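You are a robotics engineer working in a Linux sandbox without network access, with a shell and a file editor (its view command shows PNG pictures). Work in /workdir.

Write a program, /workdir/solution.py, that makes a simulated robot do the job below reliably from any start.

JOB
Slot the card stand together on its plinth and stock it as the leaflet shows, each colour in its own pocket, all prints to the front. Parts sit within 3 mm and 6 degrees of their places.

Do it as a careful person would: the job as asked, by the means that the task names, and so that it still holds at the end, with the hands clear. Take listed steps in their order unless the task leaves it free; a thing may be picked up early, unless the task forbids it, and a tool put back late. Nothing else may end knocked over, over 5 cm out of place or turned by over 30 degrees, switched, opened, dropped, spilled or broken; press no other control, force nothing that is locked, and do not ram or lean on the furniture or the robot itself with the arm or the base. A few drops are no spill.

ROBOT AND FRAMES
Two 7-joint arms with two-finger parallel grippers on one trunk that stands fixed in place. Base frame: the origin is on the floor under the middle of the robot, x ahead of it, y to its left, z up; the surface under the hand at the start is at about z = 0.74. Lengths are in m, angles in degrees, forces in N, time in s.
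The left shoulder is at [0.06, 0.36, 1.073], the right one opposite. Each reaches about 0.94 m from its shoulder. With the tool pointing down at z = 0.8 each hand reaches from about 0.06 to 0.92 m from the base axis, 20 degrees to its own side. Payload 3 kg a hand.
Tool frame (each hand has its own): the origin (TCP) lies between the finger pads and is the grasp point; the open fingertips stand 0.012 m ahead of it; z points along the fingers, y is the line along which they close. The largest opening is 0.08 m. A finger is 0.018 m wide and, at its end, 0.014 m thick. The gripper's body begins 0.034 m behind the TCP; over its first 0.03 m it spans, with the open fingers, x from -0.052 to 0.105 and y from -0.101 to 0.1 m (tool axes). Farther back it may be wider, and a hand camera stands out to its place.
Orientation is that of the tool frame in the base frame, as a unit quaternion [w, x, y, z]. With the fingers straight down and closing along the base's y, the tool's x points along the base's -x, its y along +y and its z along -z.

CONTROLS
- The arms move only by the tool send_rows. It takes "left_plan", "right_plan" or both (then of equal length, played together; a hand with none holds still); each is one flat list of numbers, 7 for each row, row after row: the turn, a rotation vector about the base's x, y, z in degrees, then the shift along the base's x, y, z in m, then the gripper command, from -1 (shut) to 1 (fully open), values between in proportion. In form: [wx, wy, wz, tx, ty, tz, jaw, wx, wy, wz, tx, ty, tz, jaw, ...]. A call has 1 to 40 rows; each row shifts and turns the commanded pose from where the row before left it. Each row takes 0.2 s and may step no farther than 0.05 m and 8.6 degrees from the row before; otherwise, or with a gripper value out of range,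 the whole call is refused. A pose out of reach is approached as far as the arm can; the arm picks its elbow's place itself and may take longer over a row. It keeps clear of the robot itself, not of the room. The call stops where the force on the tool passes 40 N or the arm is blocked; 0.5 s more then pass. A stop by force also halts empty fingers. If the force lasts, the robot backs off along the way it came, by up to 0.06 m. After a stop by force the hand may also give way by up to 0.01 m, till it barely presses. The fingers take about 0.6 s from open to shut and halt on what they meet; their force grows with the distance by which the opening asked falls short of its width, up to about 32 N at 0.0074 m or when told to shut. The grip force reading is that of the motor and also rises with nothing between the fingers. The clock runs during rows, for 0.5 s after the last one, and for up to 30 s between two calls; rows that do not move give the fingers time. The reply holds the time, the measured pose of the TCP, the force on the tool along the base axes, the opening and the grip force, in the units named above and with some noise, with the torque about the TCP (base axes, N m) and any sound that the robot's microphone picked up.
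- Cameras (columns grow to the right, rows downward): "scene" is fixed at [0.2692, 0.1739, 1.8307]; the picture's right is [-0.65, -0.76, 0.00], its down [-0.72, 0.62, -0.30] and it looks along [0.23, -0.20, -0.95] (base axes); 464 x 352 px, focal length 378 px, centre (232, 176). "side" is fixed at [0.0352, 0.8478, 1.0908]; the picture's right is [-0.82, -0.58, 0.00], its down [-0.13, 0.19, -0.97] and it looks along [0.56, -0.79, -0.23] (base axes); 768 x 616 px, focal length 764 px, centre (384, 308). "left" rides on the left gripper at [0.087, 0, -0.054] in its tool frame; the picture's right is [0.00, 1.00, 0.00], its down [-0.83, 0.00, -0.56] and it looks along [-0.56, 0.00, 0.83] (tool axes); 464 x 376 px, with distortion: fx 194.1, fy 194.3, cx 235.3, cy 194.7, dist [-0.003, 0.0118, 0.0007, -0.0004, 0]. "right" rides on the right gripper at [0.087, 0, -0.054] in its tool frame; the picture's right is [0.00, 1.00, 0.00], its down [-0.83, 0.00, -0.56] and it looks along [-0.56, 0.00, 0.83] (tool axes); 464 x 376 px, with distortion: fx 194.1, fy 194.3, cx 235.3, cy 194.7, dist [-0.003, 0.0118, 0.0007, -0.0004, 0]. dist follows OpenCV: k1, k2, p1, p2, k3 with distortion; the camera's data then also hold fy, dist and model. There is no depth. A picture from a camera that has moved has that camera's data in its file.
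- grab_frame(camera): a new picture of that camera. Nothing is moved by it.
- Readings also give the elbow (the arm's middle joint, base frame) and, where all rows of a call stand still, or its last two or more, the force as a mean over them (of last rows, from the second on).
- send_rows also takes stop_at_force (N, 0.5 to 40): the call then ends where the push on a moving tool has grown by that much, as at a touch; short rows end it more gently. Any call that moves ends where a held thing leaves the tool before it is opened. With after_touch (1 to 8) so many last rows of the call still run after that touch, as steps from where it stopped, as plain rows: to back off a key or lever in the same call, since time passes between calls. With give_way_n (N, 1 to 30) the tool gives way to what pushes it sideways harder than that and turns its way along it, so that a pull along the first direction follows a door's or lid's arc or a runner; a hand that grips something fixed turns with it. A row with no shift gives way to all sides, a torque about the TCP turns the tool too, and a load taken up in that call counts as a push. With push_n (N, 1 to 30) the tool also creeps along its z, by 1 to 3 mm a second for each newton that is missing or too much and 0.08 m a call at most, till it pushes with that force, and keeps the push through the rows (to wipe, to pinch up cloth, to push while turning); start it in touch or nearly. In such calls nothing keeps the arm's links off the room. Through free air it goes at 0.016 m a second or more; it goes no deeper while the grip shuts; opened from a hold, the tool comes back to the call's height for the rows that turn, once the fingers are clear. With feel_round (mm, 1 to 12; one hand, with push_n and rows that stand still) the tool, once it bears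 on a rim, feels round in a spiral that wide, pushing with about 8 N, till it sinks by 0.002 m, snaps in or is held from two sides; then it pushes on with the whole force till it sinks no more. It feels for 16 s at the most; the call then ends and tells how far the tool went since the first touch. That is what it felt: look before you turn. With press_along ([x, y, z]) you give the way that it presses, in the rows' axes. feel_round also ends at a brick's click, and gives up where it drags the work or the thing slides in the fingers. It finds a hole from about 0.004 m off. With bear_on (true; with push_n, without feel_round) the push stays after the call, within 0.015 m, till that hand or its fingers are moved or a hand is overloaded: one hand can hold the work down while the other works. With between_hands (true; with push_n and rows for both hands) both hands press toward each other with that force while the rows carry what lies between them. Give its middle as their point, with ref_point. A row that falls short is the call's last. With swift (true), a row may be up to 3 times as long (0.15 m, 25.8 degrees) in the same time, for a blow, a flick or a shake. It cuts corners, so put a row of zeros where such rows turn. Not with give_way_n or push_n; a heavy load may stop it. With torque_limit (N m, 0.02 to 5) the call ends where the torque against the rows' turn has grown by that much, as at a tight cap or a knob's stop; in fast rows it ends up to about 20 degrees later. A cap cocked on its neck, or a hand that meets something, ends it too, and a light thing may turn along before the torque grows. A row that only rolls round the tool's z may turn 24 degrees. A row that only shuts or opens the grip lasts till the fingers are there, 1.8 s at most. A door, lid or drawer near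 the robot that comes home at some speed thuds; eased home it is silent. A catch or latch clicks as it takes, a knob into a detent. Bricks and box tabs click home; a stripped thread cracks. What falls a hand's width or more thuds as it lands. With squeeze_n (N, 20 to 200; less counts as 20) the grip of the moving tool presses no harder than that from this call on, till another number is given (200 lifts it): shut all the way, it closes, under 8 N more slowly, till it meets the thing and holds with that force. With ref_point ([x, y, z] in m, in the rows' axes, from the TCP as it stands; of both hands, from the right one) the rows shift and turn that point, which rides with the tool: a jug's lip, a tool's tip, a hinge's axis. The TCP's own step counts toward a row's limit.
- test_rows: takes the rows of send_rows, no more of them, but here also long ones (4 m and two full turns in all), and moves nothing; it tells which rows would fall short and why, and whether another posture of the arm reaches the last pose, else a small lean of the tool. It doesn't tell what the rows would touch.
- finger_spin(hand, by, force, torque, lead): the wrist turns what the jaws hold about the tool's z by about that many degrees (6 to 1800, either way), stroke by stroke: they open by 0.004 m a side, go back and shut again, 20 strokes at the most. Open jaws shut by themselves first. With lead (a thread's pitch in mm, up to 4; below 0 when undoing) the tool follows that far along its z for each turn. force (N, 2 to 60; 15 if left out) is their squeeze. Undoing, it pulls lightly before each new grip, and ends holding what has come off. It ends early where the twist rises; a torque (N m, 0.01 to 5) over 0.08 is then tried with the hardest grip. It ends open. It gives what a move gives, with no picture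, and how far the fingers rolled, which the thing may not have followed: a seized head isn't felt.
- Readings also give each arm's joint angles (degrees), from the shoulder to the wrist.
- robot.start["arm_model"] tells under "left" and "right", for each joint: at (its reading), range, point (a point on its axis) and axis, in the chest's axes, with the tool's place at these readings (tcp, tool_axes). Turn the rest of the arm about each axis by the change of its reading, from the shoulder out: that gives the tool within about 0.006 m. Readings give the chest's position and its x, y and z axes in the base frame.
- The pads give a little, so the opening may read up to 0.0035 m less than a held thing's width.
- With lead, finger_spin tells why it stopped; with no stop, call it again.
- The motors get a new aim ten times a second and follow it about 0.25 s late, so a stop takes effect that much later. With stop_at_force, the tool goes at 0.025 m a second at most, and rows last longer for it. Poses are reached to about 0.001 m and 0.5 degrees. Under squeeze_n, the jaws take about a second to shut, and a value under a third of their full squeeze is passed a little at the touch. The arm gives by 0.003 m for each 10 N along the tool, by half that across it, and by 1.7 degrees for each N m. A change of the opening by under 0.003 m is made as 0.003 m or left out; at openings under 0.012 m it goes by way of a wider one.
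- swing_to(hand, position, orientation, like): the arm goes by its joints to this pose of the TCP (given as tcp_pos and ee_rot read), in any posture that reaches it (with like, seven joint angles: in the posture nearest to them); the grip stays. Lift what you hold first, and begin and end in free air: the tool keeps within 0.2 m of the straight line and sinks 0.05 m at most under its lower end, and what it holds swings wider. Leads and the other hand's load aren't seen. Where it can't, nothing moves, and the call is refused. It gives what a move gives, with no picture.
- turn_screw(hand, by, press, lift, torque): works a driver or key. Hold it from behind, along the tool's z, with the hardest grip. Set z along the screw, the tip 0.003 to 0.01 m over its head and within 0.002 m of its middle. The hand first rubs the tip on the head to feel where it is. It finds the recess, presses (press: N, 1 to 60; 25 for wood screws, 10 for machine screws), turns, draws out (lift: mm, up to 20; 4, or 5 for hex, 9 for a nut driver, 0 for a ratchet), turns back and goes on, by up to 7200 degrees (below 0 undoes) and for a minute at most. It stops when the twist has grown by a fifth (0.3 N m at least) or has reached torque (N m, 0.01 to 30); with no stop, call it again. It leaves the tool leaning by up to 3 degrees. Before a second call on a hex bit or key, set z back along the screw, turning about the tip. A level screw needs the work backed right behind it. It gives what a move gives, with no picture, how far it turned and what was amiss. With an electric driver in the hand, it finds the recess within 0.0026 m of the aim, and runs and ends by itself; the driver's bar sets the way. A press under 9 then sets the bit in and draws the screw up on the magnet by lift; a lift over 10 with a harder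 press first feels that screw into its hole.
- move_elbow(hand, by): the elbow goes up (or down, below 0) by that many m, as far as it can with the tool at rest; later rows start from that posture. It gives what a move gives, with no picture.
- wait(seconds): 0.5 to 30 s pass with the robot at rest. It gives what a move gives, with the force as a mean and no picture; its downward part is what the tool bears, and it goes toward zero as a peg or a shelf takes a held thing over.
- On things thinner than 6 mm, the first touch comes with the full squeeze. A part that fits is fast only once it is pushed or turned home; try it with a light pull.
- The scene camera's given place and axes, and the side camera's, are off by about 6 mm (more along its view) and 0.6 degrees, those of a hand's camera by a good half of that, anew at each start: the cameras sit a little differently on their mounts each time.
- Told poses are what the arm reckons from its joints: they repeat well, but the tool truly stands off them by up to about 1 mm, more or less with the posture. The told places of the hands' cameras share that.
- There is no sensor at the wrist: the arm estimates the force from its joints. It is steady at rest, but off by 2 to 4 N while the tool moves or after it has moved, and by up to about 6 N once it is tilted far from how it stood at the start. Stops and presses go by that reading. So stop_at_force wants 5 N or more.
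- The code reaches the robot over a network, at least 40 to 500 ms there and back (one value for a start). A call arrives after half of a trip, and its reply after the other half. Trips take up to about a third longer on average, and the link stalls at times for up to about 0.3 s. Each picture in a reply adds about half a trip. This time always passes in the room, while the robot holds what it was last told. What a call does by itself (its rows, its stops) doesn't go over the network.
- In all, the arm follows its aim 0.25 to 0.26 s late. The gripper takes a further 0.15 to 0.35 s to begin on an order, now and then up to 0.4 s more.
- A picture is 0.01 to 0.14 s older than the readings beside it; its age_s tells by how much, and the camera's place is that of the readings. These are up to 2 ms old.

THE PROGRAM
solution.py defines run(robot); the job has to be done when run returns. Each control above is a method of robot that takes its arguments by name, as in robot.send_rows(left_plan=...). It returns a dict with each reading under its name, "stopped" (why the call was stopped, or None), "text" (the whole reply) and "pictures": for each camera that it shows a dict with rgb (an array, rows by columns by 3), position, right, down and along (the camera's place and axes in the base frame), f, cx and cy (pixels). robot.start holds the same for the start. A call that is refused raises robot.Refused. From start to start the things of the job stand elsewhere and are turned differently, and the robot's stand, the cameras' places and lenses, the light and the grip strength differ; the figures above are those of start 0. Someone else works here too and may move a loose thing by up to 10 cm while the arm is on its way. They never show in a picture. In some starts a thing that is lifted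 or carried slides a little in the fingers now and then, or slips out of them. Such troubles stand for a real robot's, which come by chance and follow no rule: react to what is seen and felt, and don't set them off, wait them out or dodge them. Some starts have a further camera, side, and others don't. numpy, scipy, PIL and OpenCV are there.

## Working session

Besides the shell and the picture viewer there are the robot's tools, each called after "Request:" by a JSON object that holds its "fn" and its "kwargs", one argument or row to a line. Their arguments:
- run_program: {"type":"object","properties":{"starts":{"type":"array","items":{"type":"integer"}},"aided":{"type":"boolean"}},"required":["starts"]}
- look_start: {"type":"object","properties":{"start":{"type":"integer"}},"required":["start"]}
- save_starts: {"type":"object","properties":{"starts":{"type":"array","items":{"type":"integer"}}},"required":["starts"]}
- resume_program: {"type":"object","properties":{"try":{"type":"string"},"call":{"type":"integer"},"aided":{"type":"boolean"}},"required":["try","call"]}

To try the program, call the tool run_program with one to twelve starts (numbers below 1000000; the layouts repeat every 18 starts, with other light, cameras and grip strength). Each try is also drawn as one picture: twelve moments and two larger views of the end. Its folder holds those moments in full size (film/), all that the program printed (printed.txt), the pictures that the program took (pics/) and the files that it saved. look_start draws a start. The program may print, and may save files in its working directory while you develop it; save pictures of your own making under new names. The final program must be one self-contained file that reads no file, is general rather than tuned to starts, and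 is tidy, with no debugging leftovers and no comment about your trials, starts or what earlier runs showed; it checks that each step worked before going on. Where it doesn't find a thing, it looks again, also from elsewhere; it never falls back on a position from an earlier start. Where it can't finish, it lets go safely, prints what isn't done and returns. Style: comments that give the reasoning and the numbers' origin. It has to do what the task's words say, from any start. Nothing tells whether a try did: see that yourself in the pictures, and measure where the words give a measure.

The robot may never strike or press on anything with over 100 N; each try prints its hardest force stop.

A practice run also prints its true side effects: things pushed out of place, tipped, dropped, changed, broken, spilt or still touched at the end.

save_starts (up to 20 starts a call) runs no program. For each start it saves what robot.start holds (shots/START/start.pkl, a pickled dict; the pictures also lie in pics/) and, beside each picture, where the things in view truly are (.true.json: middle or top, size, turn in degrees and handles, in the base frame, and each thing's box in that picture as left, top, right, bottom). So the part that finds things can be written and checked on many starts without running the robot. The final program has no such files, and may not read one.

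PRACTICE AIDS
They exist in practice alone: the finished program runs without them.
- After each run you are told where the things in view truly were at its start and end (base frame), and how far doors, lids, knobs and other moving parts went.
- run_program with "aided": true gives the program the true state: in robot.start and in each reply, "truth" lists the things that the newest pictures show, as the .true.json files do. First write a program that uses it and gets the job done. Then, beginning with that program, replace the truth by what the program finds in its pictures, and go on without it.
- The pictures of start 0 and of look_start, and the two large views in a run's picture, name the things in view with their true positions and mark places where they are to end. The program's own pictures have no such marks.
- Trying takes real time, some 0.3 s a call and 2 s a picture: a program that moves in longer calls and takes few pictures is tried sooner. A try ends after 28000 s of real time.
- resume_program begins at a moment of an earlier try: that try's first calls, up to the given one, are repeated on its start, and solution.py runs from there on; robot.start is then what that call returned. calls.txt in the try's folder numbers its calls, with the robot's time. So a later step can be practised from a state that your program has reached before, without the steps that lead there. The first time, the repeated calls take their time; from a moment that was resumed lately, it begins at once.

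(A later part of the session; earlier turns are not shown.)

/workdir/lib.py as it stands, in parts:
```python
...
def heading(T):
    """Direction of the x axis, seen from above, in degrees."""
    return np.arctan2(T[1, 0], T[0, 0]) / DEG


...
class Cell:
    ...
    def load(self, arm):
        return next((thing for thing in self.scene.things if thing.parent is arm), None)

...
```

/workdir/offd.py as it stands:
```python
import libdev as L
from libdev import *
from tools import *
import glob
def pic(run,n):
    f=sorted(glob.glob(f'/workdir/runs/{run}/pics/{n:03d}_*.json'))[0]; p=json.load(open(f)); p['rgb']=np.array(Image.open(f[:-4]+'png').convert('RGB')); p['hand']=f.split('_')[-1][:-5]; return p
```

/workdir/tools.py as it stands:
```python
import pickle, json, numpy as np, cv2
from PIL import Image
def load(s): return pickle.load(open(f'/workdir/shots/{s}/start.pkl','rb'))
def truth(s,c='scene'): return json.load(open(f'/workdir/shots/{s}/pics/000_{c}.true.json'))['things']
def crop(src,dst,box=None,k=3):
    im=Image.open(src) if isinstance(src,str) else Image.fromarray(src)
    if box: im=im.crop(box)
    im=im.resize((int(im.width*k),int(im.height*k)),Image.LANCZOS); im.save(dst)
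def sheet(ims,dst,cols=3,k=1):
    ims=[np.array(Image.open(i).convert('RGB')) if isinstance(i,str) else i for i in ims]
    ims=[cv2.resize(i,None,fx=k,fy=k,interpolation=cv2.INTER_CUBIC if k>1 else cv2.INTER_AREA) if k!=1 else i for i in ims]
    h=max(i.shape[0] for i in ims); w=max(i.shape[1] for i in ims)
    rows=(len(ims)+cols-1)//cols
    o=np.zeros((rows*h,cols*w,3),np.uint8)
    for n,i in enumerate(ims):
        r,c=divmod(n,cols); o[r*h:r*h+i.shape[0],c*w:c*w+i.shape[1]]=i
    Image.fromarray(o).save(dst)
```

```bash
cd /workdir && cat src/i_watch.py; sed -n 1,175p src/j_job.py
```

```text
# ---------------------------------------------------------------- knowing where things are

# Places on the table (x, y to the arm's own side) and the tool's tilt for each. Seen from 0.44 m
# they cover all that the arms reach, and every place there from several sides.
SWEEP = ((0.45, 0.1, 5), (0.67, 0.02, 0), (0.71, 0.2, 15), (0.67, 0.48, 15), (0.46, 0.36, 8), (0.34, 0.45, 25))
ON_TABLE = spread((10, 10, 1), (0.1, 0.1, 3))  # a thing that lies flat, roughly placed
IN_RACK = spread((0.5, 0.5, 0.2), 0.3)                # the play between the rack's posts
MOUNT = spread(4, 0.5)     # a hand camera's told place, from the task
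STAND = spread(0.4, 0.06)  # the arm's own error, from posture to posture


def share_of(sights):
    """The share of all their edge samples that fits of several things bore out."""
    return sum(share * count for share, count in sights) / max(sum(count for _, count in sights), 1)


class Watch(Cell):
    """Finds the things and keeps track of them."""

    def sweep(self, yaw=0):
        views = []
        for arm in self.arms[::-1]:
            self.park(self.other(arm))
            for x, y, tilt in SWEEP:
                tool = viewing(np.array([x, y * arm.model.side, TABLE]), yaw, tilt, 0.44)
                if arm.model.solve(tool)[1][0] > 0:
                    self.travel(arm, tool)
                    views.append(self.shoot(arm))
        return views

    def calibrate(self, arm):
        """Fits the camera's true place on the hand to views of the plinth from four sides."""
        plinth, scene = self.scene.plinth, self.scene.known()
        self.park(self.other(arm))
        views = self.look_round(arm, outline(plinth), 0.21, 4)
        trials, guess = [], (plinth.local, arm.mount.local)
        for yaw in (0, 90, 180, 270):  # close views settle which side is the front
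            plinth.local, arm.mount.local = guess[0] @ turn("z", yaw), guess[1]
            free = {plinth: ON_TABLE, arm.mount: MOUNT}
            fit(views, [plinth], free, scene, (8, 6, 4, 3))
            sight = fit(views, [plinth], {**free, **{view.stand: STAND for view in views}}, scene, (2, 1.5, 1.5))
            trials.append((sight[plinth][0], yaw, plinth.local, arm.mount.local))
            for view in views:
                view.stand.local = np.eye(4)
        share, _, plinth.local, arm.mount.local = max(trials)
        if share < 0.5:
            raise Trouble("the plinth is not where it was first seen")
        return views

    def survey(self):
        scene = self.scene
        views = self.sweep()
        if not scene.find_plinth(views):
            raise Trouble("the plinth is not in sight")
        fit(views, [scene.plinth], {scene.plinth: ON_TABLE, **{arm.mount: MOUNT for arm in self.arms}},
            scene.known(), (6, 4, 3, 2))
        if not scene.find_leaflet(views):
            raise Trouble("the leaflet is not in sight")
        self.unseen = 120  # a cheek in the rack
        close = self.calibrate(self.left) + self.calibrate(self.right)
        views += close
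        if not scene.find_rack(views):
            raise Trouble("the rack is not in sight")
        for thing in scene.packs + scene.shelves:
            if not scene.find_loose(thing, views):
                raise Trouble(f"the {thing.name} is not in sight")
        scene.find_tray(views)
        scene.find_leaflet(views)
        self.stock = scene.read_map(views)
        self.unseen = 0
        return views

    def family(self, thing):
        return [part for part in self.scene.known() if thing in part.chain]

    def still_there(self, thing, views, play):
        """Refits a thing, with what rides on it, near its last pose. Says whether it is there,
        or None if the views show too little of it to tell."""
        before = thing.local
        sight = fit(views, self.family(thing), {thing: play}, self.scene.known())
        enough = sum(count for _, count in sight.values()) >= 25
        if enough and share_of(sight.values()) > 0.55:
            return True
        thing.local = before
        return False if enough else None

    def loose_things(self):
        return [thing for thing in self.scene.shelves + self.scene.packs + self.scene.racked
                if thing.local is not None and thing.parent is None]

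    def search(self, thing):
        """Finds a thing that has left its place: first close by, then all over the table."""
        place = put(thing.T, thing.shape.middle) if thing.local is not None else None
        thing.local, thing.parent = None, None
        if place is not None:
            around = np.insert(grid(place[:2, None] + [-0.1, 0.11], 0.05), 2, TABLE + 0.04, axis=2).reshape(-1, 3)
            self.unseen = 120
            try:
                views = self.look_round(self.arm_for(place), around, 0.3, 3)
            finally:
                self.unseen = 0
            if self.scene.find_loose(thing, views, place[:2, None] + [-0.16, 0.16]):
                return
        if not any(self.scene.find_loose(thing, self.sweep(yaw)) for yaw in (0, 40)):
            raise Trouble(f"the {thing.name} is not to be found")

    def arm_for(self, place):
        return self.left if place[1] > 0.1 else self.right

    def review(self, views, *but):
        """Someone may have moved things: looks for each that the views miss in its place."""
        for thing in self.loose_things():
            if thing not in but:
                before = thing.local
                there = self.still_there(thing, views, spread(2, 2))
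                thing.local = before
                if there is False:
                    self.inspect(thing, self.arm_for(thing.T[:3, 3]))

    def inspect(self, thing, arm):
        """Close views of a thing, and its pose from them."""
        for _ in range(2):
            if thing.parent is self.scene.rack:
                views = [self.look_at(arm, outline(thing), 0.2, lambda d: min(abs(d @ thing.T[:3, 1]), 0.5))]
                self.still_there(thing.parent, views, spread((2, 2, 0.5), (0.05, 0.05, 0.5)))
                there = self.still_there(thing, views, IN_RACK)
            elif thing.local is not None:
                views = self.look_round(arm, outline(thing), 0.18, 2)
                there = self.still_there(thing, views, spread(4, 5))
            else:
                there = False
            if there:
                if thing.shape is PACK:
                    self.scene.read_print(thing, views)
                return views
            self.search(thing)
        raise Trouble(f"the {thing.name} does not show clearly")
# ---------------------------------------------------------------- handling the parts

STAND_OFF = 55  # mm before a grasp; no part reaches more than 30 mm past the TCP toward the palm
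TOUCH = 6       # N; the force reading strays by up to 4 N while the arm moves


class Hands(Watch):
    """Picks parts up, sets them down and fits them into the stand."""

    def pick(self, thing, move, views):
        arm, grasp = move.arm, move.grasp
        self.travel(arm, back(thing.T @ grasp.T, STAND_OFF))
        view = self.shoot(arm)
        play = IN_RACK if thing.parent is self.scene.rack else spread(1.5, 1.5)
        if self.still_there(thing, [view], play) is False or not self.still_there(thing, views + [view], play):
            raise Trouble(f"the {thing.name} has been moved")
        tool = thing.T @ grasp.T
        arm.jaws(move.opening)
        arm.line(back(tool, 40))
        if arm.line(tool, step=5, stop_at_force=9):
            raise Trouble(f"the fingers met something at the {thing.name}")
        # Packs are cartons and get the softest grip; the rest is solid and needs a firm one.
        arm.width = grasp.width
        arm.jaws(0, squeeze_n=20 if thing.shape is PACK else 200)
        if not arm.holds:
            raise Trouble(f"the fingers missed the {thing.name}")
        thing.local, thing.parent = inv(grasp.T), arm
        arm.line(raised(arm.aim, 40), step=10)
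        self.check_hold(thing)

    @staticmethod
    def check_hold(thing):
        if not thing.parent.holds:
            raise Trouble(f"the {thing.name} has slipped out")

    def recover(self):
        """After a trouble: hands up and clear, and a look for what has left them."""
        for arm in self.arms:
            load = self.load(arm)
            if load and not arm.holds:
                load.attach(None)
                arm.line(raised(arm.aim, 50), step=15)
                self.search(load)
            elif self.room_to_things(arm, arm.joints, self.obstacles())[0] > 12:
                continue
            elif load:
                lifts = [raised(arm.aim, mm) for mm in range(10, 140, 10)]
                room = self.room_to_things(arm, arm.model.solve(lifts, arm.joints)[0], self.obstacles())
                arm.line(lifts[np.argmax(room > 12)], step=8)
            else:
                arm.jaws(max(arm.opening, min(arm.gap + 10, 80)))
                arm.line(back(arm.aim, STAND_OFF), step=10)

    @staticmethod
    def grip_play(thing):
        """The pads fix a part across the fingers; between them it can slide and turn."""
        axes = abs(inv(thing.local)[:3, :3])
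        play = spread((2.5, 0.4, 2.5), (0.25, 3, 0.25))
        return np.r_[axes @ play[:3], axes @ play[3:]]

    def find_in_hand(self, thing, views):
        """A part can slide in the fingers by more than a fit spans, so several guesses compete."""
        guess, trials = thing.local, []
        for slide in [np.eye(4), turn("y", 7), turn("y", -7)] + [
                shift(x, 0, z) for x, z in ((5, 0), (-5, 0), (0, 5), (0, 10), (0, -4))]:
            thing.local = slide @ guess
            share, count = fit(views, [thing], {thing: self.grip_play(thing)}, self.scene.known(), (4, 3, 1.5))[thing]
            trials.append((share + 0.03 * (not trials), thing.local))
            if trials[0][0] > 0.96:
                break
        thing.local = max(trials, key=lambda trial: trial[0])[1]

    def measure(self, thing, arms, play=None):
        """Fits the stand and a part at it to a picture from each hand, the one that holds first."""
        plinth, views = self.scene.plinth, [self.shoot(arm) for arm in arms]
        seated = [part for part in self.family(plinth) if part is not plinth and part is not thing]
        places = [part.local for part in seated]
        free = {plinth: spread((1.5, 1.5, 0.3), (0.05, 0.05, 0.7)),
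                thing: self.grip_play(thing) if play is None else play,
                views[1].stand: spread(1, 0.15), **{part: spread(0.3, 0.2) for part in seated}}
        sight = fit(views, [plinth, thing] + seated, free, self.scene.known())
        if play is None and sight[thing][0] < 0.85:
            self.find_in_hand(thing, views)
            sight = fit(views, [plinth, thing] + seated, free, self.scene.known(), (2, 1.5, 1.5))
        for part, place in zip(seated, places):
            part.local = place
        if share_of([sight[part] for part in seated + [plinth]]) < 0.55:
            raise Trouble("the stand is not as it was")
        if sight[thing][0] < 0.5:
            raise Trouble(f"the {thing.name} is not as it should be")
        return views

    def heights(self, thing, goal):
        """How far (mm) above its seat a part clears all of the stand, and the rim of its slot."""
        stand, lifts = solids_of(self.family(self.scene.plinth)), np.arange(0, 130)
        plinth = self.scene.plinth.T
        over = stand.clearance(thing.shape.boxes, [raised(plinth @ goal, lift) for lift in lifts])
        aside = stand.clearance(thing.shape.boxes, [plinth @ shift(2, -4.5, lift) @ goal for lift in lifts])
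        return lifts[np.argmax(over > 6 * MM)], lifts[np.argmax(aside > 0)]

    def post_watcher(self, thing, goal, tools):
        """The holding hand sees the part edge-on; the other one looks across its fingers."""
        arm, across = thing.parent, tools[0][:3, 1]
        postures = arm.model.solve(tools, arm.joints)[0]
        marks = outline(thing, tools[0] @ thing.local)
        marks = marks[np.argsort(-abs((marks - marks.mean(0)) @ np.cross(across, [0, 0, 1])))[:len(marks) // 2]]
        front = -goal[:3, 1]
        return self.look_at(self.other(arm), marks, 0.18, beside=postures,
                            merit=lambda d: 2 * min(d @ front if thing.shape is PACK else abs(d @ across), 0.65))

    def insert(self, thing, move):
        arm, plinth = move.arm, self.scene.plinth
        arms, goal = (arm, self.other(arm)), inv(plinth.T) @ move.goal
        clear, rim = self.heights(thing, goal)

        def tool(up, x=0.0, y=0.0):
            return plinth.T @ shift(x, y, up) @ goal @ inv(thing.local)

        def height():
            foot = thing.shape.low * [0, 0, 1]
            return (put(inv(plinth.T @ goal) @ thing.T, foot) - foot)[2] / MM

        self.travel(arm, tool(clear + 15))
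        self.check_hold(thing)
        self.post_watcher(thing, move.goal, [tool(rim), tool(0), tool(clear + 15), back(tool(0), STAND_OFF)])
        views = self.measure(thing, arms)
        if thing.shape is PACK:
            before = thing.local
            self.scene.read_print(thing, views)
            if apart(before, thing.local)[1] > 90:
                raise Trouble(f"the {thing.name} is the wrong way round")
        # Risers and boards behind a part rise higher than those before it, so it first keeps shy of them.
        arm.line(tool(clear, y=-1.5))
        if arm.line(tool(rim + 3, y=-1.5), step=5, stop_at_force=TOUCH):
            raise Trouble(f"the {thing.name} met something above its place")
        for _ in range(6):
            self.measure(thing, arms)
            arm.line(tool(rim + 3), tool(rim + 1.5))
            arm.line(tool(-5), step=2, stop_at_force=TOUCH)
            if height() > 2.5:
                self.measure(thing, arms)
            if height() < 2.5:
                break
            arm.line(raised(arm.aim, rim + 3 - height()), step=5)
        else:
            raise Trouble(f"the {thing.name} does not go in")
        self.check_hold(thing)
        arm.jaws(move.release)
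        thing.attach(plinth)
        arm.line(back(arm.aim, STAND_OFF), step=15)
        self.measure(thing, arms, seat_play(thing))

    def set_down(self, thing, move):
        arm = move.arm
        self.travel(arm, raised(move.goal, 25) @ inv(thing.local))
        self.check_hold(thing)
        self.find_in_hand(thing, [self.shoot(arm)])
        tool = move.goal @ inv(thing.local)
        arm.line(raised(tool, 12))
        arm.line(raised(tool, -8), step=3, stop_at_force=TOUCH)
        arm.jaws(move.release)
        thing.attach(None)
        arm.line(back(arm.aim, STAND_OFF), step=15)


def seat_play(thing):
    """How far a part that was let go in its place can be off, by the room round it."""
    if thing.shape is PACK:
        return spread((2, 2, 1), (2, 1, 1.5))
    return spread((1.5, 0.6, 1), 0.7) if thing.shape is SHELF else spread((0.6, 0.6, 1), 0.7)


# ---------------------------------------------------------------- planning the moves

# In the plinth's frame: what the finished stand takes up, and where the hands work at it.
```

```bash
cd /workdir && sed -n 176,400p src/j_job.py; cat devlib.py x4.py smoke.py t4.py par.sh lg.sh ed.py
```

```text
STAND_SPACE = boxes_mm([[-104, 104, -92, 92, 1, 200]])
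WORK_SPACE = boxes_mm([[-150, 150, -270, 110, -16, 200]])


class Planner(Hands):
    def options(self, thing, start, goals, obstacles):
        """For each goal that one grasp can reach, the best move of either arm; the best first."""
        best = {}
        for move in sorted((m for arm in self.arms for m in moves(arm, thing, start, goals, obstacles)),
                           key=lambda move: move.cost):
            best.setdefault(move.goal.tobytes(), move)
        return list(best.values())

    def spots(self, thing):
        """Places with much room round them, on the tray or on the table between the things."""
        scene = self.scene
        bases = [base for base in (scene.tray, scene.rack, scene.plinth) if base.local is not None]
        hull = cv2.convexHull(np.float32(np.concatenate([put(b.T, b.shape.corners)[:, :2] for b in bases])))
        places = np.array([[x, y, TABLE + 0.01] for x, y in grid(Scene.REGION, 0.015).reshape(-1, 2)
                           if cv2.pointPolygonTest(hull, (x, y), True) > 0.03])
        room = np.minimum(solids_of(scene.known(thing, scene.tray)).to_points(places).min(1),
                          Solids([(WORK_SPACE, scene.plinth.T)]).to_points(places).min(1) + 0.04)
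        inside = self.on_tray(places)
        places[:, 2] = TABLE + TRAY.high[2] * (inside > 0)
        score = np.where(abs(inside) > 0.03, np.minimum(room, 0.15) + 0.3 * np.minimum(abs(inside), 0.07), 0)
        chosen = []
        while len(chosen) < 4 and score.max() > 0.06:
            chosen.append(places[score.argmax()])
            score[np.linalg.norm(places - chosen[-1], axis=1) < 0.09] = 0
        return chosen

    def on_tray(self, points):
        """How far inside the tray's edge the points lie."""
        return np.min(TRAY.high[:2] - abs(put(inv(self.scene.tray.T), points)[..., :2]), -1)

    def rest_poses(self, thing, turns):
        """Poses for a part to be left in, level and clear of everything."""
        obstacles, poses = self.obstacles(thing, self.scene.tray), []
        for spot, rest, yaw in itertools.product(self.spots(thing), resting(thing.shape, *turns), range(0, 360, 30)):
            T = pose(spot) @ turn("z", yaw + heading(self.scene.tray.T)) @ rest
            inside = self.on_tray(put(T, thing.shape.corners))
            level = inside.min() > 0 if spot[2] > TABLE else inside.max() < -0.01
            if level and obstacles.clearance(thing.shape.hull, raised(T, 12))[0] > 10 * MM:
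                poses.append(T)
        return poses

    def route(self, thing, start, goals, obstacles, stops):
        """The cost of getting a part to a goal with so many stops to regrasp it, and the first move.
        At the last stop it stands upright; at the one before it may lie on any side."""
        if stops == 0:
            return next(((move.cost, move) for move in self.options(thing, start, goals, obstacles)), (np.inf, None))
        turns = [np.eye(4)] if stops == 1 else [turn("x", 90), turn("x", -90)] + [
            turn("y", angle) for angle in (90, -90) if thing.shape is PACK]
        rests, routes = self.rest_poses(thing, turns), []
        for move in (self.options(thing, start, rests, obstacles) if rests else [])[:12 * stops]:
            routes.append((move.cost + self.route(thing, move.goal, goals, obstacles, stops - 1)[0], move))
            if sum(cost < np.inf for cost, _ in routes) == 3:
                break
        return min(routes, key=lambda route: route[0], default=(np.inf, None))

    def start_of(self, thing):
        return None if thing.parent in self.arms else thing.T

    def first_move(self, thing, goals, *without):
        """The first move of the shortest good route, or None."""
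        obstacles, start = self.obstacles(thing, *without), self.start_of(thing)
        direct, move = self.route(thing, start, goals, obstacles, 0)
        # Beyond a cost of 5, a grasp is close to what the arm or the gaps allow.
        for stops in (1, 2) if direct > 5 and thing not in self.scene.racked else ():
            cost, other = self.route(thing, start, goals, obstacles, stops)
            if min(cost, direct) < np.inf:
                return move if direct < cost - 1 else other
        return move

    def aside(self, thing, *without):
        """A move that gets a part out of the way, or None."""
        obstacles = self.obstacles(thing, *without)
        for turns in ([np.eye(4)], [turn("x", 90), turn("x", -90), turn("y", 90), turn("y", -90), turn("y", 180)]):
            rests = [T for T in self.rest_poses(thing, turns) if apart(T, thing.T)[0] > 50 or thing.parent]
            for move in self.options(thing, self.start_of(thing), rests, obstacles) if rests else []:
                return move
        return None

    def unblock(self, thing, plan, depth=2):
        """The part to move first, and its move: `plan` for the thing itself if that gives one,
        else a neighbour without which it would."""
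        move = plan()
        if move:
            return thing, move
        others = [other for other in self.loose_things() if other is not thing]
        places = [thing.T[:3, 3], self.scene.plinth.T[:3, 3]]
        others.sort(key=lambda other: np.linalg.norm(other.T[:3, 3] - places, axis=1).min())
        for count in (1, 2, 3, 5) if depth and not thing.parent in self.arms else ():
            for blockers in itertools.combinations(others[:max(count, 5 - count)], count):
                if plan(*blockers):
                    for other in blockers:
                        with contextlib.suppress(NoWay):
                            return self.unblock(other, functools.partial(self.aside, other), depth - 1)
        raise NoWay(f"there is no way to grasp the {thing.name}")

    def next_move(self, thing, seat):
        """The part to move next so as to seat this one, and its move."""
        held = next((load for load in map(self.load, self.arms) if load), None)
        stand = Solids([(STAND_SPACE, self.scene.plinth.T)])
        strays = [other for other in self.loose_things()
                  if other is not thing and stand.clearance(other.shape.boxes, other.T)[0] < 0]
        if held is thing or not (held or strays):
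            return self.unblock(thing, functools.partial(self.first_move, thing, self.goals(thing, seat)))
        stray = held or max(strays, key=lambda other: other.T[2, 3])
        return self.unblock(stray, functools.partial(self.aside, stray))

    def goals(self, thing, seat):
        both_ways = thing in self.scene.boards + self.scene.shelves
        return [self.scene.plinth.T @ seat @ turn("z", yaw) for yaw in (0, 180)[:1 + both_ways]]


# ---------------------------------------------------------------- the job

class Job(Planner):
    def is_seated(self, thing, seat):
        middle = pose(thing.shape.middle)
        return thing.parent is self.scene.plinth and any(
            mm < 2.6 and degrees < 4.5 for mm, degrees in
            (apart(goal @ middle, thing.T @ middle) for goal in self.goals(thing, seat)))

    def advance(self, thing, seat):
        """One move that brings a part nearer to its seat."""
        moved, move = self.next_move(thing, seat)
        if moved.parent not in self.arms:
            views = self.inspect(moved, move.arm)
            self.review(views, moved)
            seen, (moved, move) = moved, self.next_move(thing, seat)
            self.pick(moved, move, views if moved is seen else self.inspect(moved, move.arm))
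        if moved is thing and any(apart(move.goal, goal)[0] < 10 for goal in self.goals(thing, seat)):
            self.insert(thing, move)
            if self.is_seated(thing, seat) and thing in self.scene.racked:
                # A slot leaves less play than the measurement has error.
                thing.local = min((seat, seat @ turn("z", 180)), key=lambda T: apart(T, thing.local)[1])
        else:
            self.set_down(moved, move)

    def install(self, thing, seat):
        troubles = 0
        for _ in range(14):
            try:
                self.advance(thing, seat)
            except Trouble:
                troubles += 1
                if troubles > 5:
                    raise
                self.recover()
            if self.is_seated(thing, seat):
                return
        raise Trouble(f"the {thing.name} does not come to sit in its place")

    def steps(self):
        """Parts and their seats in the leaflet's order. Where it leaves a choice, among the shelves
        and between the packs of a row, the one that is easiest to get at comes first."""
        scene, places = self.scene, seats()
        yield from zip(scene.cheeks + scene.boards, places)
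        shelves = list(scene.shelves)
        for seat in places[8:5:-1]:
            shelf, _ = self.easiest([(shelf, seat) for shelf in shelves])
            shelves.remove(shelf)
            yield shelf, seat
        yield scene.sign, places[9]
        for row in (0, 2, 4):
            pair = list(zip(self.stock[row:row + 2], places[10 + row:]))
            first = self.easiest(pair)
            yield from sorted(pair, key=lambda step: step[0] is not first[0])

    def easiest(self, steps):
        return min(steps, key=lambda step: self.route(step[0], step[0].T, self.goals(*step), self.obstacles(step[0]), 0)[0])
# dev only: appended to the program by build.py; logging, snapshots, resume
import sys; sys.path.insert(0,"/workdir")
import pickle, time, os, sys, traceback
np.set_printoptions(precision=2,suppress=True,linewidth=200)
LOG=open('log.txt','a')
def note(*a):
    print(f'[{Rb.n}]',*a,file=LOG,flush=True)
class Rb:
    n=0; truth=None
    def __init__(s,r): s.r=r; s.start=r.start; s.Refused=r.Refused; Rb.truth=r.start.get('truth')
    def __getattr__(s,k):
        if k.startswith('__'): raise AttributeError(k)
        f=getattr(s.r,k)
        def g(**kw):
            Rb.n+=1
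            try: rp=f(**kw)
            except s.Refused as e: note('  REFUSED',k,e); raise
            Rb.truth=rp.get('truth',Rb.truth)
            if k!='grab_frame':
                h=kw.get('hand') or ('left' if 'left_plan' in kw else 'right')
                o={a:b for a,b in kw.items() if not a.endswith('_plan') and a not in('hand','position','orientation','like')}
                extra=[f'{a}:{b}' for a,b in rp.items() if not a.startswith(('left_','right_','chest')) and 'joints allow' not in a and a not in('time_s','text','pictures','truth','stopped')]
                note('  ',k[:5],h[0],len(kw.get(h+'_plan',[]))//7,o or '','t',rp['time_s'],np.round(np.array(rp[h+'_tcp_pos'])*1e3,1),'F',rp[h+'_ft_force'],'gap',round(rp[h+'_finger_gap']*1e3,1),(rp['stopped'] or '')[:150],*extra)
            return rp
        return g
def ov(v,things,k=2,scene=None):
    im=cv2.resize(np.clip(v.rgb,0,255).astype(np.uint8),None,fx=k,fy=k,interpolation=cv2.INTER_CUBIC); S=solids_of(scene or things)
    for t in things:
        P=v.edge_samples(t,S).points
        for u in v.project(put(t.T,P)):
            x,y=np.round((u+.5)*k-.5).astype(int); im[y,x:x+2]=(255,0,255)
    return im
def save_ov(tag,views,things,scene=None,k=2):
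    cv2.imwrite(f'o{Rb.n:04d}_{tag}.jpg',np.hstack([ov(v,things,k,scene) for v in views])[...,::-1],[cv2.IMWRITE_JPEG_QUALITY,92])
def strip(job,f):
    r=job.robot; job.robot=None
    for a in job.arms: a.robot=None
    job.readings.pop('pictures',None)
    try: f()
    finally:
        job.robot=r
        for a in job.arms: a.robot=r
class Pk(pickle.Pickler):
    def persistent_id(s,o):
        if isinstance(o,Shape):
            return next((i for i,x in enumerate(SHAPES) if x is o),None)
        if isinstance(o,type) and globals().get(o.__name__) is o and o.__module__==__name__: return o.__name__
class Un(pickle.Unpickler):
    def persistent_load(s,i): return SHAPES[i] if isinstance(i,int) else globals()[i]
SHAPES=[PLINTH,CHEEK,SIGN,SHELF,PACK,RACK,TRAY,LEAFLET,*BOARDS]
def snap(job,tag,extra=None):
    def f():
        with open(f's{Rb.n:04d}_{tag}.pkl','wb') as o: Pk(o).dump((job,extra))
    strip(job,f)
def unsnap(path,robot=None):
    job,extra=Un(open(path,'rb')).load(); job.robot=robot
    for a in job.arms: a.robot=robot
    Rb.n=int(os.path.basename(path)[1:5])
    return job,extra
_fit=fit
def fit(views,shown,free,scene,reaches=(4,3,2,1.5,1.5)):
    b={l:l.local for l in free}; r=_fit(views,shown,free,scene,reaches)
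    if sum(c for _,c in r.values())>0: note('    fit',len(views),' '.join(f'{t.name}:{s:.2f}/{int(c)}' for t,(s,c) in r.items()),'|',' '.join(f'{getattr(l,"name",type(l).__name__)}{np.round(to_twist(inv(b[l])@l.local)/np.r_[[MM]*3,[DEG]*3],2)}' for l in list(free)[:3]))
    return r
import copy as _copy
_View_init=View.__init__
def _vi(s,picture,mount,robot): _View_init(s,picture,mount,robot); s.picture=picture
View.__init__=_vi
def _vget(s): return {k:v for k,v in s.__dict__.items() if k not in('rgb','light')}
def _vset(s,d):
    m=Mount(); _View_init(s,d['picture'],m,d['robot']); s.__dict__.update(d)
View.__getstate__=_vget; View.__setstate__=_vset
def mm(T): return to_twist(T)/np.r_[[MM]*3,[DEG]*3]
def wrap(cls,name,before=None,after=None):
    f=getattr(cls,name)
    def g(s,*a,**k):
        if before: before(s,*a,**k)
        try: r=f(s,*a,**k)
        except Trouble as e:
            if not getattr(e,'seen',0): e.seen=1; note('TROUBLE in',name,':',e)
            raise
        if after: after(s,r,*a,**k)
        return r
    setattr(cls,name,g)
def tag(t): return t.name.replace(' ','')
def _meas(s,V,t,arms,play=None):
    P=s.scene.plinth; L=inv(P.T)@t.T; g=min((x@turn('z',y) for x in seats() for y in (0,180)),key=lambda x:np.linalg.norm((x[:2,3]-L[:2,3]))*3+abs(x[2,3]-L[2,3])*.02+apart(x,L)[1]*.01)
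    if getattr(s,'cur',None) is not None: g=min((s.cur@turn('z',y) for y in (0,180)),key=lambda x:apart(x,L)[1])
    note('   REL',t.name,mm(inv(s.cur if getattr(s,'cur',None) is not None else g)@L@inv(g)@(s.cur if getattr(s,'cur',None) is not None else g)),'eye',put(inv(P.T),V[-1].eye)*1e3)
    snap(s,'m_'+tag(t),V)
def _adv(s,t,seat): s.cur=seat; note('ADVANCE',t.name); snap(s,'adv_'+tag(t))
wrap(Hands,'measure',after=_meas)
wrap(Job,'advance',before=_adv)
wrap(Watch,'inspect',before=lambda s,t,a:note('  inspect',t.name,a.name),after=lambda s,V,t,a:snap(s,'i_'+tag(t),V))
wrap(Watch,'search',before=lambda s,t:note('  SEARCH',t.name))
wrap(Hands,'pick',before=lambda s,t,m,V:note('  pick',t.name,m.arm.name,'cost %.1f w %d open %d'%(m.cost,m.grasp.width,m.opening),'at',m.grasp.T[:3,3]*1e3,'dir',m.grasp.T[:3,2],'lean',(t.T@m.grasp.T)[:3,2]))
wrap(Hands,'set_down',before=lambda s,t,m:note('  SETDOWN',t.name,m.goal[:3,3],m.goal[2,:3]))
wrap(Hands,'insert'); wrap(Hands,'heights',after=lambda s,r,*a:note('  heights',r))
wrap(Scene,'_writing',after=lambda s,r,p,V,z:note('    writing',p.name,z,round(r,2)))
wrap(Hands,'recover',before=lambda s:(note('RECOVER'),snap(s,'rec')))
wrap(Planner,'next_move'); wrap(Planner,'aside',after=lambda s,r,t,*w:note('  aside',t.name,bool(r))); wrap(Hands,'find_in_hand',before=lambda s,t,V:note('  FINDHAND'))
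_fl=Scene.find_loose
def fl(s,t,V,*a):
    r=_fl(s,t,V,*a); note('   FIND',t.name,r,(put(t.T,t.shape.middle)*1e3,t.T[2,:3]) if r else ''); return r
Scene.find_loose=fl
def run(robot):
    robot=Rb(robot); J=Job(robot); t0=time.time()
    try:
        V=J.survey(); snap(J,'survey',V)
        for t,seat in J.steps():
            try: J.install(t,seat)
            except Trouble as e:
                note(traceback.format_exc()); print('NOT',t.name,e); note('NOT',t.name)
                if t.shape is CHEEK or any(map(J.load,J.arms)): break
        for a in J.arms: J.park(a)
    except Exception as e: note(traceback.format_exc()); print('EXC',repr(e)[:100])
    note('END',time.time()-t0)
# kinematic dry run: ideal robot, ideal sight; exercises travel, planner and the job's control flow
from offd import *
import sys,time
OUT=[]; L.note=lambda *a:OUT.append(' '.join(map(str,a))); L.snap=lambda *a:None
class Dry:
    class Refused(Exception): pass
    def __init__(s,n): s.start=load(n); s.n=0
    def st(s,a,T,q):
        x,y,z,w=Rotation.from_matrix(T[:3,:3]).as_quat(); h=a.name; s.n+=1
        return {h+'_tcp_pos':T[:3,3],h+'_ee_rot':[w,x,y,z],h+'_joint angles':q/DEG,h+'_finger_gap':max(a.opening,a.width*(a.opening==0))*MM,'stopped':None}
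    def send_rows(s,left_plan=None,right_plan=None,**k):
        a=s.J.left if left_plan else s.J.right; T=a.aim
        if k.get('stop_at_force') and s.J.load(a) and k['stop_at_force']==6 and len(left_plan or right_plan)>7 and abs((left_plan or right_plan)[5])<.0031: T=raised(T,5 if abs((left_plan or right_plan)[5])<.0021 else 8)
        q,re=a.model.solve(T,a.joints); r=s.st(a,T,q[0]); a.aim=T
        if re[0]<0: r['out of reach']=1; OUT.append('OUT OF REACH')
        return r
    def swing_to(s,hand,position,orientation,like):
        a=getattr(s.J,hand); w,x,y,z=orientation
        return s.st(a,pose(position,Rotation.from_quat([x,y,z,w]).as_matrix()),np.array(like)*DEG)
class V0:
    def __init__(s,arm): s.eye=put(arm.tool,CAMERA[:3,3]); s.stand=Link(np.eye(4))
L.fit=lambda views,shown,free,scene,reaches=0:{t:(1,100) for t in shown}
Cell.shoot=lambda s,arm:V0(arm); Scene.read_print=lambda *a:True
for n in eval(sys.argv[1]) if len(sys.argv)>1 else [0]:
    R=Dry(n); J=R.J=Job(R); S=J.scene; t0=time.time(); OUT.clear(); P=pickle.load(open(f'/workdir/data/s{n}.pkl','rb'))
    try:
        J.sweep()
        for t in S.things: t.local=P.get(t.name)
        for t in S.racked: t.attach(S.rack)
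        for p in S.packs:
            if p.T[2,2]<-.9: p.local=p.local@turn('y',180)
        J.unseen=0; J.stock=[S.packs[i] for i in (0,2,4,1,3,5)]
        for t,seat in J.steps(): J.install(t,seat)
        for a in J.arms: J.park(a)
        res='ok'
    except Trouble as e: res='FAIL '+str(e)
    print(n,res,R.n,'calls',[o.split()[1] for o in OUT if 'SETDOWN' in o],[o[8:60] for o in OUT if 'TROUBLE' in o or 'OUT OF' in o][:4],round(time.time()-t0),flush=True)
    open(f'/workdir/v/smoke{n}.txt','w').write('\n'.join(OUT))
import sys
src=open('smoke.py').read()
pre,post=src.split("for n in eval")
exec(pre)
class Stop(BaseException): pass
tr=Cell.travel
def travel(s,arm,goal):
    try: tr(s,arm,goal)
    except NoWay:
        if sys._getframe(1).f_code.co_name=='look_at': raise
        q,re=arm.model.solve(goal); o=s.other(arm)
        print(arm.name,'goal',goal[:3,3],'q',q[0]/DEG,re,'now',arm.aim[:3,3],arm.joints/DEG,'other',o.aim[:3,3],s.is_parked(o))
        for T,seed in ((arm.aim,arm.joints),(goal,q[0])):
            Q,r=arm.model.solve([raised(T,l) for l in (0,25,55,90,130,180,240)],seed); print('  reach',r,'things',s.room_to_things(arm,Q,s.obstacles()),'betw',s.room_between(arm,Q,o.joints))
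        raise Stop
Cell.travel=travel
for n in eval(sys.argv[1]):
    sys.argv[1]=f'[{n}]'
    try: exec("for n in eval"+post)
    except Stop: pass
export OMP_NUM_THREADS=1 OPENBLAS_NUM_THREADS=1; python3 $1 'range(0,9)' > v/o1.txt 2>&1 & python3 $1 'range(9,18)' > v/o2.txt 2>&1; wait; cat v/o1.txt v/o2.txt
# lg.sh run : short log
grep -E "REL|TROUBLE|ADVANCE|RECOVER|SEARCH|NOT|SETDOWN|pick |left the tool|FIND|END|writing" runs/$1/log.txt | sed 's/ eye .*//' | cut -c1-${2:-170}
def sub(p,*pairs):
    p='/workdir/'+p; s=open(p).read()
    for a,b in pairs:
        assert a in s,(p,a[:60]); s=s.replace(a,b)
    open(p,'w').write(s)
def cut(p,a,b,new):
    p='/workdir/'+p; s=open(p).read(); i=s.index(a); j=s.index(b,i) if b else len(s); open(p,'w').write(s[:i]+new+s[j:])
```

```bash
cd /workdir && ls runs | tail -30; ls runs/016_start1 | head -20; ls runs/016_start1/film | head; cat v/smoke1.txt | tail -8 | cut -c1-200; for n in 8 16 5 9 17; do echo == $n; tail -4 v/smoke$n.txt | cut -c1-200; done
```

```text
009_start11
009_start12
009_start13
009_start14
009_start15
009_start16
009_start17
010_start0
010_start2
011_start0
012_start5
013_start5
014_start0
014_start6
015_start0
016_start1
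016_start6
016_start7
017_start0
017_start10
017_start11
017_start12
017_start13
017_start14
017_start2
017_start3
017_start4
017_start5
017_start8
017_start9
calls.txt
film
film.png
log.txt
pics
printed.txt
s0046_adv_cheek1.pkl
s0046_survey.pkl
s0048_i_cheek1.pkl
s0062_m_cheek1.pkl
s0066_m_cheek1.pkl
s0072_adv_cheek2.pkl
s0072_m_cheek1.pkl
s0077_i_cheek2.pkl
s0091_m_cheek2.pkl
s0095_m_cheek2.pkl
s0101_adv_board1.pkl
s0101_m_cheek2.pkl
s0105_i_board1.pkl
s0120_m_board1.pkl
00_0s.png
01_27s.png
02_52s.png
03_85s.png
04_137s.png
05_172s.png
06_203s.png
07_255s.png
08_317s.png
09_392s.png
RECOVER
ADVANCE board 2
  heights (np.int64(61), np.int64(25))
TROUBLE in insert : there is no free way for the right hand
RECOVER
ADVANCE board 2
  heights (np.int64(61), np.int64(25))
TROUBLE in insert : there is no free way for the right hand
== 8
RECOVER
ADVANCE board 1
  heights (np.int64(31), np.int64(25))
TROUBLE in insert : there is no free way for the right hand
== 16
RECOVER
ADVANCE shelf 2
  heights (np.int64(71), np.int64(35))
TROUBLE in insert : there is no free way for the left hand
== 5
ADVANCE price sign
  inspect price sign right
  pick price sign right cost 2.2 w 70 open 80 at [ 0.  0. 34.] dir [ 0.    0.42 -0.91] lean [ 0.42 -0.07 -0.91]
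TROUBLE in pick : there is no free way for the right hand
== 9
ADVANCE price sign
  inspect price sign right
  pick price sign right cost 4.1 w 70 open 80 at [ 0.  0. 42.] dir [-0.    0.57 -0.82] lean [ 0.57 -0.09 -0.82]
TROUBLE in pick : there is no free way for the right hand
== 17
ADVANCE price sign
  inspect price sign right
  pick price sign right cost 2.2 w 70 open 80 at [ 0.  0. 34.] dir [ 0.    0.42 -0.91] lean [ 0.42  0.01 -0.91]
TROUBLE in pick : there is no free way for the right hand
```

View /workdir/runs/016_start1/film.png

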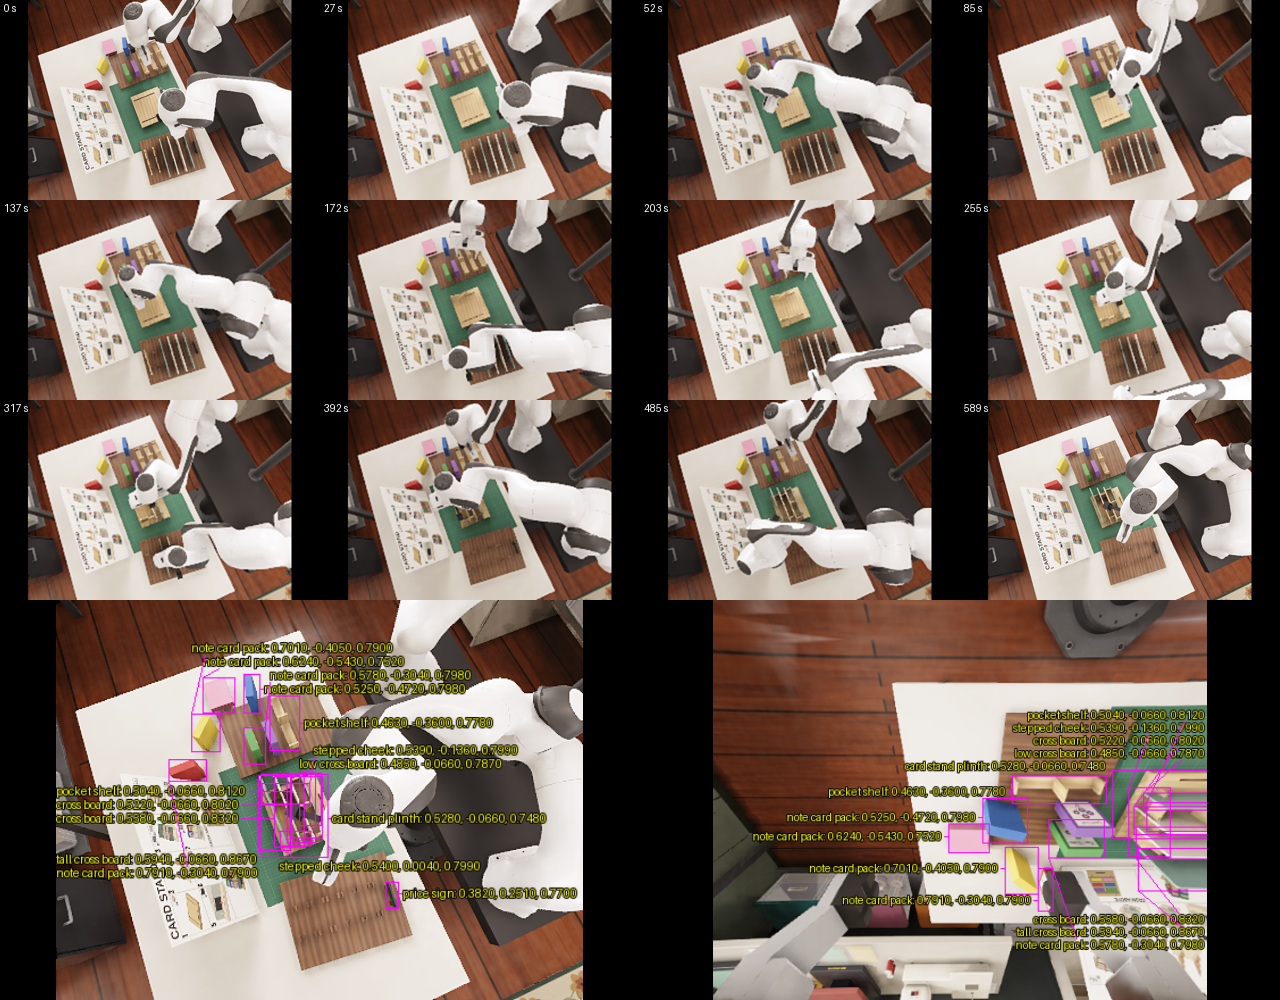

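```bash
cd /workdir && python t4.py "[5,8]" 2>&1 | cut -c1-220; python - <<'E'
from offd import *
for n in range(18):
    P=pickle.load(open(f'/workdir/data/s{n}.pkl','rb'))
    print(n,*[f"{k}{np.round(P[k][:2,3],2)}{heading(P[k]):.0f}" for k in ('plinth','rack','tray','leaflet') if k in P])
E
```

```text
right goal [0.29 0.37 0.83] q [ 83.65  56.64 -10.08  69.07 -20.23  55.62  99.91] [19.09] now [ 0.45 -0.36  1.1 ] [ -0.02 -29.17  -0.   143.37   0.    65.8   -0.01] other [0.34 0.56 1.1 ] True
  reach [30.63 33.67 37.62 42.64 48.91 57.63 69.62] things [40. 40. 40. 40. 40. 40. 40.] betw [40. 40. 40. 40. 40. 40. 40.]
  reach [19.09 19.87 20.87 22.12 23.65 25.74 27.69] things [32.88 40.   40.   40.   40.   40.   40.  ] betw [ -33.79  -38.06  -37.45  -33.89  -21.61  -54.91 -102.2 ]
right goal [0.41 0.04 0.86] q [ 48.24  17.01   0.   130.92   0.03  32.1  -37.02] [43.08] now [0.37 0.37 0.85] [ 67.07  65.71  -0.    47.18   0.    67.1  -21.49] other [0.34 0.56 1.1 ] True
  reach [17.18 17.38 16.55 13.88  6.95 -1.   -1.  ] things [19. 26. 40. 40. 40. 40. 40.] betw [  0.74 -11.6  -18.83 -19.09 -20.68 -14.97  -6.84]
  reach [43.08 43.18 43.68 44.79 46.73 50.16 55.71] things [22.   36.41 40.   40.   40.   40.   40.  ] betw [30. 30. 30. 30. 30. 30. 30.]
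0 plinth[ 0.52 -0.04]-94 rack[0.51 0.36]-72 tray[ 0.49 -0.31]-89 leaflet[ 0.74 -0.02]-94
1 plinth[ 0.53 -0.07]-90 rack[0.52 0.24]-97 tray[ 0.49 -0.36]-90 leaflet[ 0.74 -0.05]-88
2 plinth[ 0.62 -0.04]-95 rack[0.61 0.33]-70 tray[ 0.59 -0.31]-90 leaflet[ 0.86 -0.02]-88
3 plinth[ 0.46 -0.02]-94 rack[0.45 0.26]-82 tray[ 0.44 -0.31]-90 leaflet[ 0.69 -0.05]-90
4 plinth[ 0.47 -0.01]-88 rack[0.44 0.26]-78 tray[ 0.45 -0.32]-90 leaflet[0.71 0.01]-91
5 plinth[ 0.46 -0.01]-91 rack[0.45 0.34]-100 tray[ 0.44 -0.26]-90 leaflet[0.7  0.06]-91
6 plinth[0.57 0.02]-87 rack[0.54 0.31]-74 tray[ 0.54 -0.26]-90 leaflet[0.79 0.03]-92
7 plinth[ 0.46 -0.  ]-102 rack[0.45 0.32]-76 tray[ 0.44 -0.31]-90 leaflet[ 0.7  -0.01]-90
8 plinth[0.46 0.03]-95 rack[0.46 0.37]-91 tray[ 0.44 -0.26]-90 leaflet[0.7  0.13]-89
9 plinth[0.51 0.1 ]-87 rack[0.49 0.38]-99 tray[ 0.49 -0.26]-89 leaflet[0.76 0.01]-84
10 plinth[0.51 0.08]-93 rack[0.52 0.43]-100 tray[ 0.49 -0.21]-90 leaflet[0.74 0.12]-90
11 plinth[0.51 0.08]-92 rack[0.5  0.36]-105 tray[ 0.49 -0.21]-90 leaflet[0.76 0.06]-84
12 plinth[ 0.57 -0.02]-84 rack[0.57 0.29]-100 tray[ 0.54 -0.31]-90 leaflet[ 0.81 -0.  ]-84
13 plinth[0.51 0.07]-90 rack[0.52 0.35]-77 tray[ 0.49 -0.21]-90 leaflet[0.73 0.05]-88
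14 plinth[0.6  0.13]-89 rack[0.59 0.41]-106 tray[ 0.59 -0.21]-90 leaflet[0.83 0.06]-92
15 plinth[ 0.5  -0.02]-106 rack[0.51 0.25]-92 tray[ 0.49 -0.31]-90 leaflet[0.75 0.04]-90
16 plinth[ 0.47 -0.02]-87 rack[0.44 0.26]-75 tray[ 0.44 -0.31]-92 leaflet[0.72 0.  ]-85
17 plinth[ 0.47 -0.02]-96 rack[0.44 0.28]-89 tray[ 0.44 -0.31]-90 leaflet[ 0.7  -0.02]-88
```

```bash
cd /workdir && ls shots | head -30; python - <<'E'
from offd import *
for n in range(18):
    s=load(n)
    print(n,{k:np.round(v['position'],2) for k,v in s['pictures'].items() if k in('side','scene')},s['chest position'], np.round(np.array(s['arm_model']['left']['point'])[0],2))
print(s['arm_model']['left']['range'])
E
cat offd.py; cat build.py
```

```text
0
1
10
11
12
13
14
15
16
17
2
3
4
5
6
7
8
9
0 {'scene': array([0.27, 0.17, 1.83]), 'side': array([0.04, 0.85, 1.09])} [-0.0, 0.0, 1.0731] [0.06 0.36 0.  ]
1 {'scene': array([0.56, 0.19, 1.82]), 'side': array([ 0.22, -1.01,  1.12])} [0.0001, -0.0003, 1.0729] [0.06 0.36 0.  ]
2 {'scene': array([0.58, 0.12, 1.86]), 'side': array([ 0.23, -0.83,  1.29])} [0.0002, 0.0, 1.0731] [0.06 0.36 0.  ]
3 {'scene': array([ 0.05, -0.62,  1.48]), 'side': array([0.09, 0.77, 1.09])} [0.0002, 0.0, 1.0731] [0.06 0.36 0.  ]
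4 {'scene': array([ 0.06, -0.03,  1.81]), 'side': array([ 0.08, -0.96,  1.17])} [0.0001, 0.0001, 1.0729] [0.06 0.36 0.  ]
5 {'scene': array([0.08, 0.01, 1.82]), 'side': array([0.05, 0.78, 1.29])} [-0.0001, 0.0001, 1.073] [0.06 0.36 0.  ]
6 {'scene': array([0.23, 0.41, 2.09]), 'side': array([ 0.09, -0.78,  1.18])} [0.0, -0.0, 1.073] [0.06 0.36 0.  ]
7 {'scene': array([0.15, 0.06, 1.8 ]), 'side': array([ 0.25, -0.87,  1.16])} [-0.0001, 0.0001, 1.0729] [0.06 0.36 0.  ]
8 {'scene': array([ 0.17, -0.02,  1.83]), 'side': array([ 0.11, -0.87,  1.15])} [-0.0001, 0.0002, 1.0729] [0.06 0.36 0.  ]
9 {'scene': array([ 0.15, -0.02,  1.81]), 'side': array([ 0.36, -0.89,  1.19])} [-0.0001, 0.0001, 1.0729] [0.06 0.36 0.  ]
10 {'scene': array([0.08, 0.32, 2.13]), 'side': array([-0.13, -1.36,  1.51])} [-0.0, 0.0001, 1.0729] [0.06 0.36 0.  ]
11 {'scene': array([0.11, 0.1 , 1.79]), 'side': array([ 0.08, -0.83,  1.08])} [-0.0001, 0.0, 1.073] [0.06 0.36 0.  ]
12 {'scene': array([ 0.72, -0.18,  2.16]), 'side': array([ 0.03, -0.79,  1.16])} [-0.0, 0.0, 1.073] [0.06 0.36 0.  ]
13 {'scene': array([ 0.8 , -0.02,  1.8 ]), 'side': array([ 0.01, -0.82,  1.09])} [0.0, 0.0002, 1.073] [0.06 0.36 0.  ]
14 {'scene': array([0.32, 0.33, 1.76]), 'side': array([0.05, 0.8 , 1.19])} [-0.0001, -0.0001, 1.0729] [0.06 0.36 0.  ]
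15 {'scene': array([0.4, 0.4, 2.1]), 'side': array([0.08, 0.71, 1.25])} [-0.0001, 0.0, 1.0731] [0.06 0.36 0.  ]
16 {'scene': array([0.12, 0.05, 1.78]), 'side': array([ 0.18, -0.91,  1.18])} [-0.0, -0.0, 1.0729] [0.06 0.36 0.  ]
17 {'scene': array([ 0.15, -0.15,  1.84]), 'side': array([0.11, 0.74, 1.28])} [-0.0001, -0.0001, 1.073] [0.06 0.36 0.  ]
[[-164.0, 164.0], [-99.0, 99.0], [-164.0, 164.0], [6.0, 174.0], [-164.0, 164.0], [-33.0, 179.0], [-209.0, 119.0]]
import libdev as L
from libdev import *
from tools import *
import glob
def pic(run,n):
    f=sorted(glob.glob(f'/workdir/runs/{run}/pics/{n:03d}_*.json'))[0]; p=json.load(open(f)); p['rgb']=np.array(Image.open(f[:-4]+'png').convert('RGB')); p['hand']=f.split('_')[-1][:-5]; return p
import sys,glob
src='\n\n\n'.join(open(f).read().strip('\n') for f in sorted(glob.glob('/workdir/src/[a-z]_*.py')))+'\n'
open('/workdir/lib.py','w').write(src)
dev=open('/workdir/devlib.py').read()
open('/workdir/libdev.py','w').write(src+dev.replace("open('log.txt','a')","sys.stdout"))
if len(sys.argv)>1: src+='\n\n'+dev+open(sys.argv[1]).read()
open('/workdir/solution.py','w').write(src)
```

```bash
cd /workdir && python - <<'E'
from offd import *
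ims=[]
for n in (15,9,10,12):
    s=load(n); p=s['pictures']['scene']; q=np.array(s['pictures']['side']['position'])-p['position']
    c=np.array([p['right'],p['down'],p['along']])@q; u=c[:2]/c[2]*p['f']+[p['cx'],p['cy']]; print(n,u,p['rgb'].shape)
    im=np.ascontiguousarray(p['rgb']).copy(); cv2.circle(im,tuple(int(x) for x in u),14,(255,0,255),1); ims.append(cv2.resize(im,(464,352)))
Image.fromarray(np.vstack([np.hstack(ims[:2]),np.hstack(ims[2:])])).save('v/a.png')
E
```

```text
15 [427.1  584.16] (352, 464, 3)
9 [822.77 254.83] (352, 464, 3)
10 [1127.02 -141.86] (352, 464, 3)
12 [-163.57  152.54] (352, 464, 3)
```

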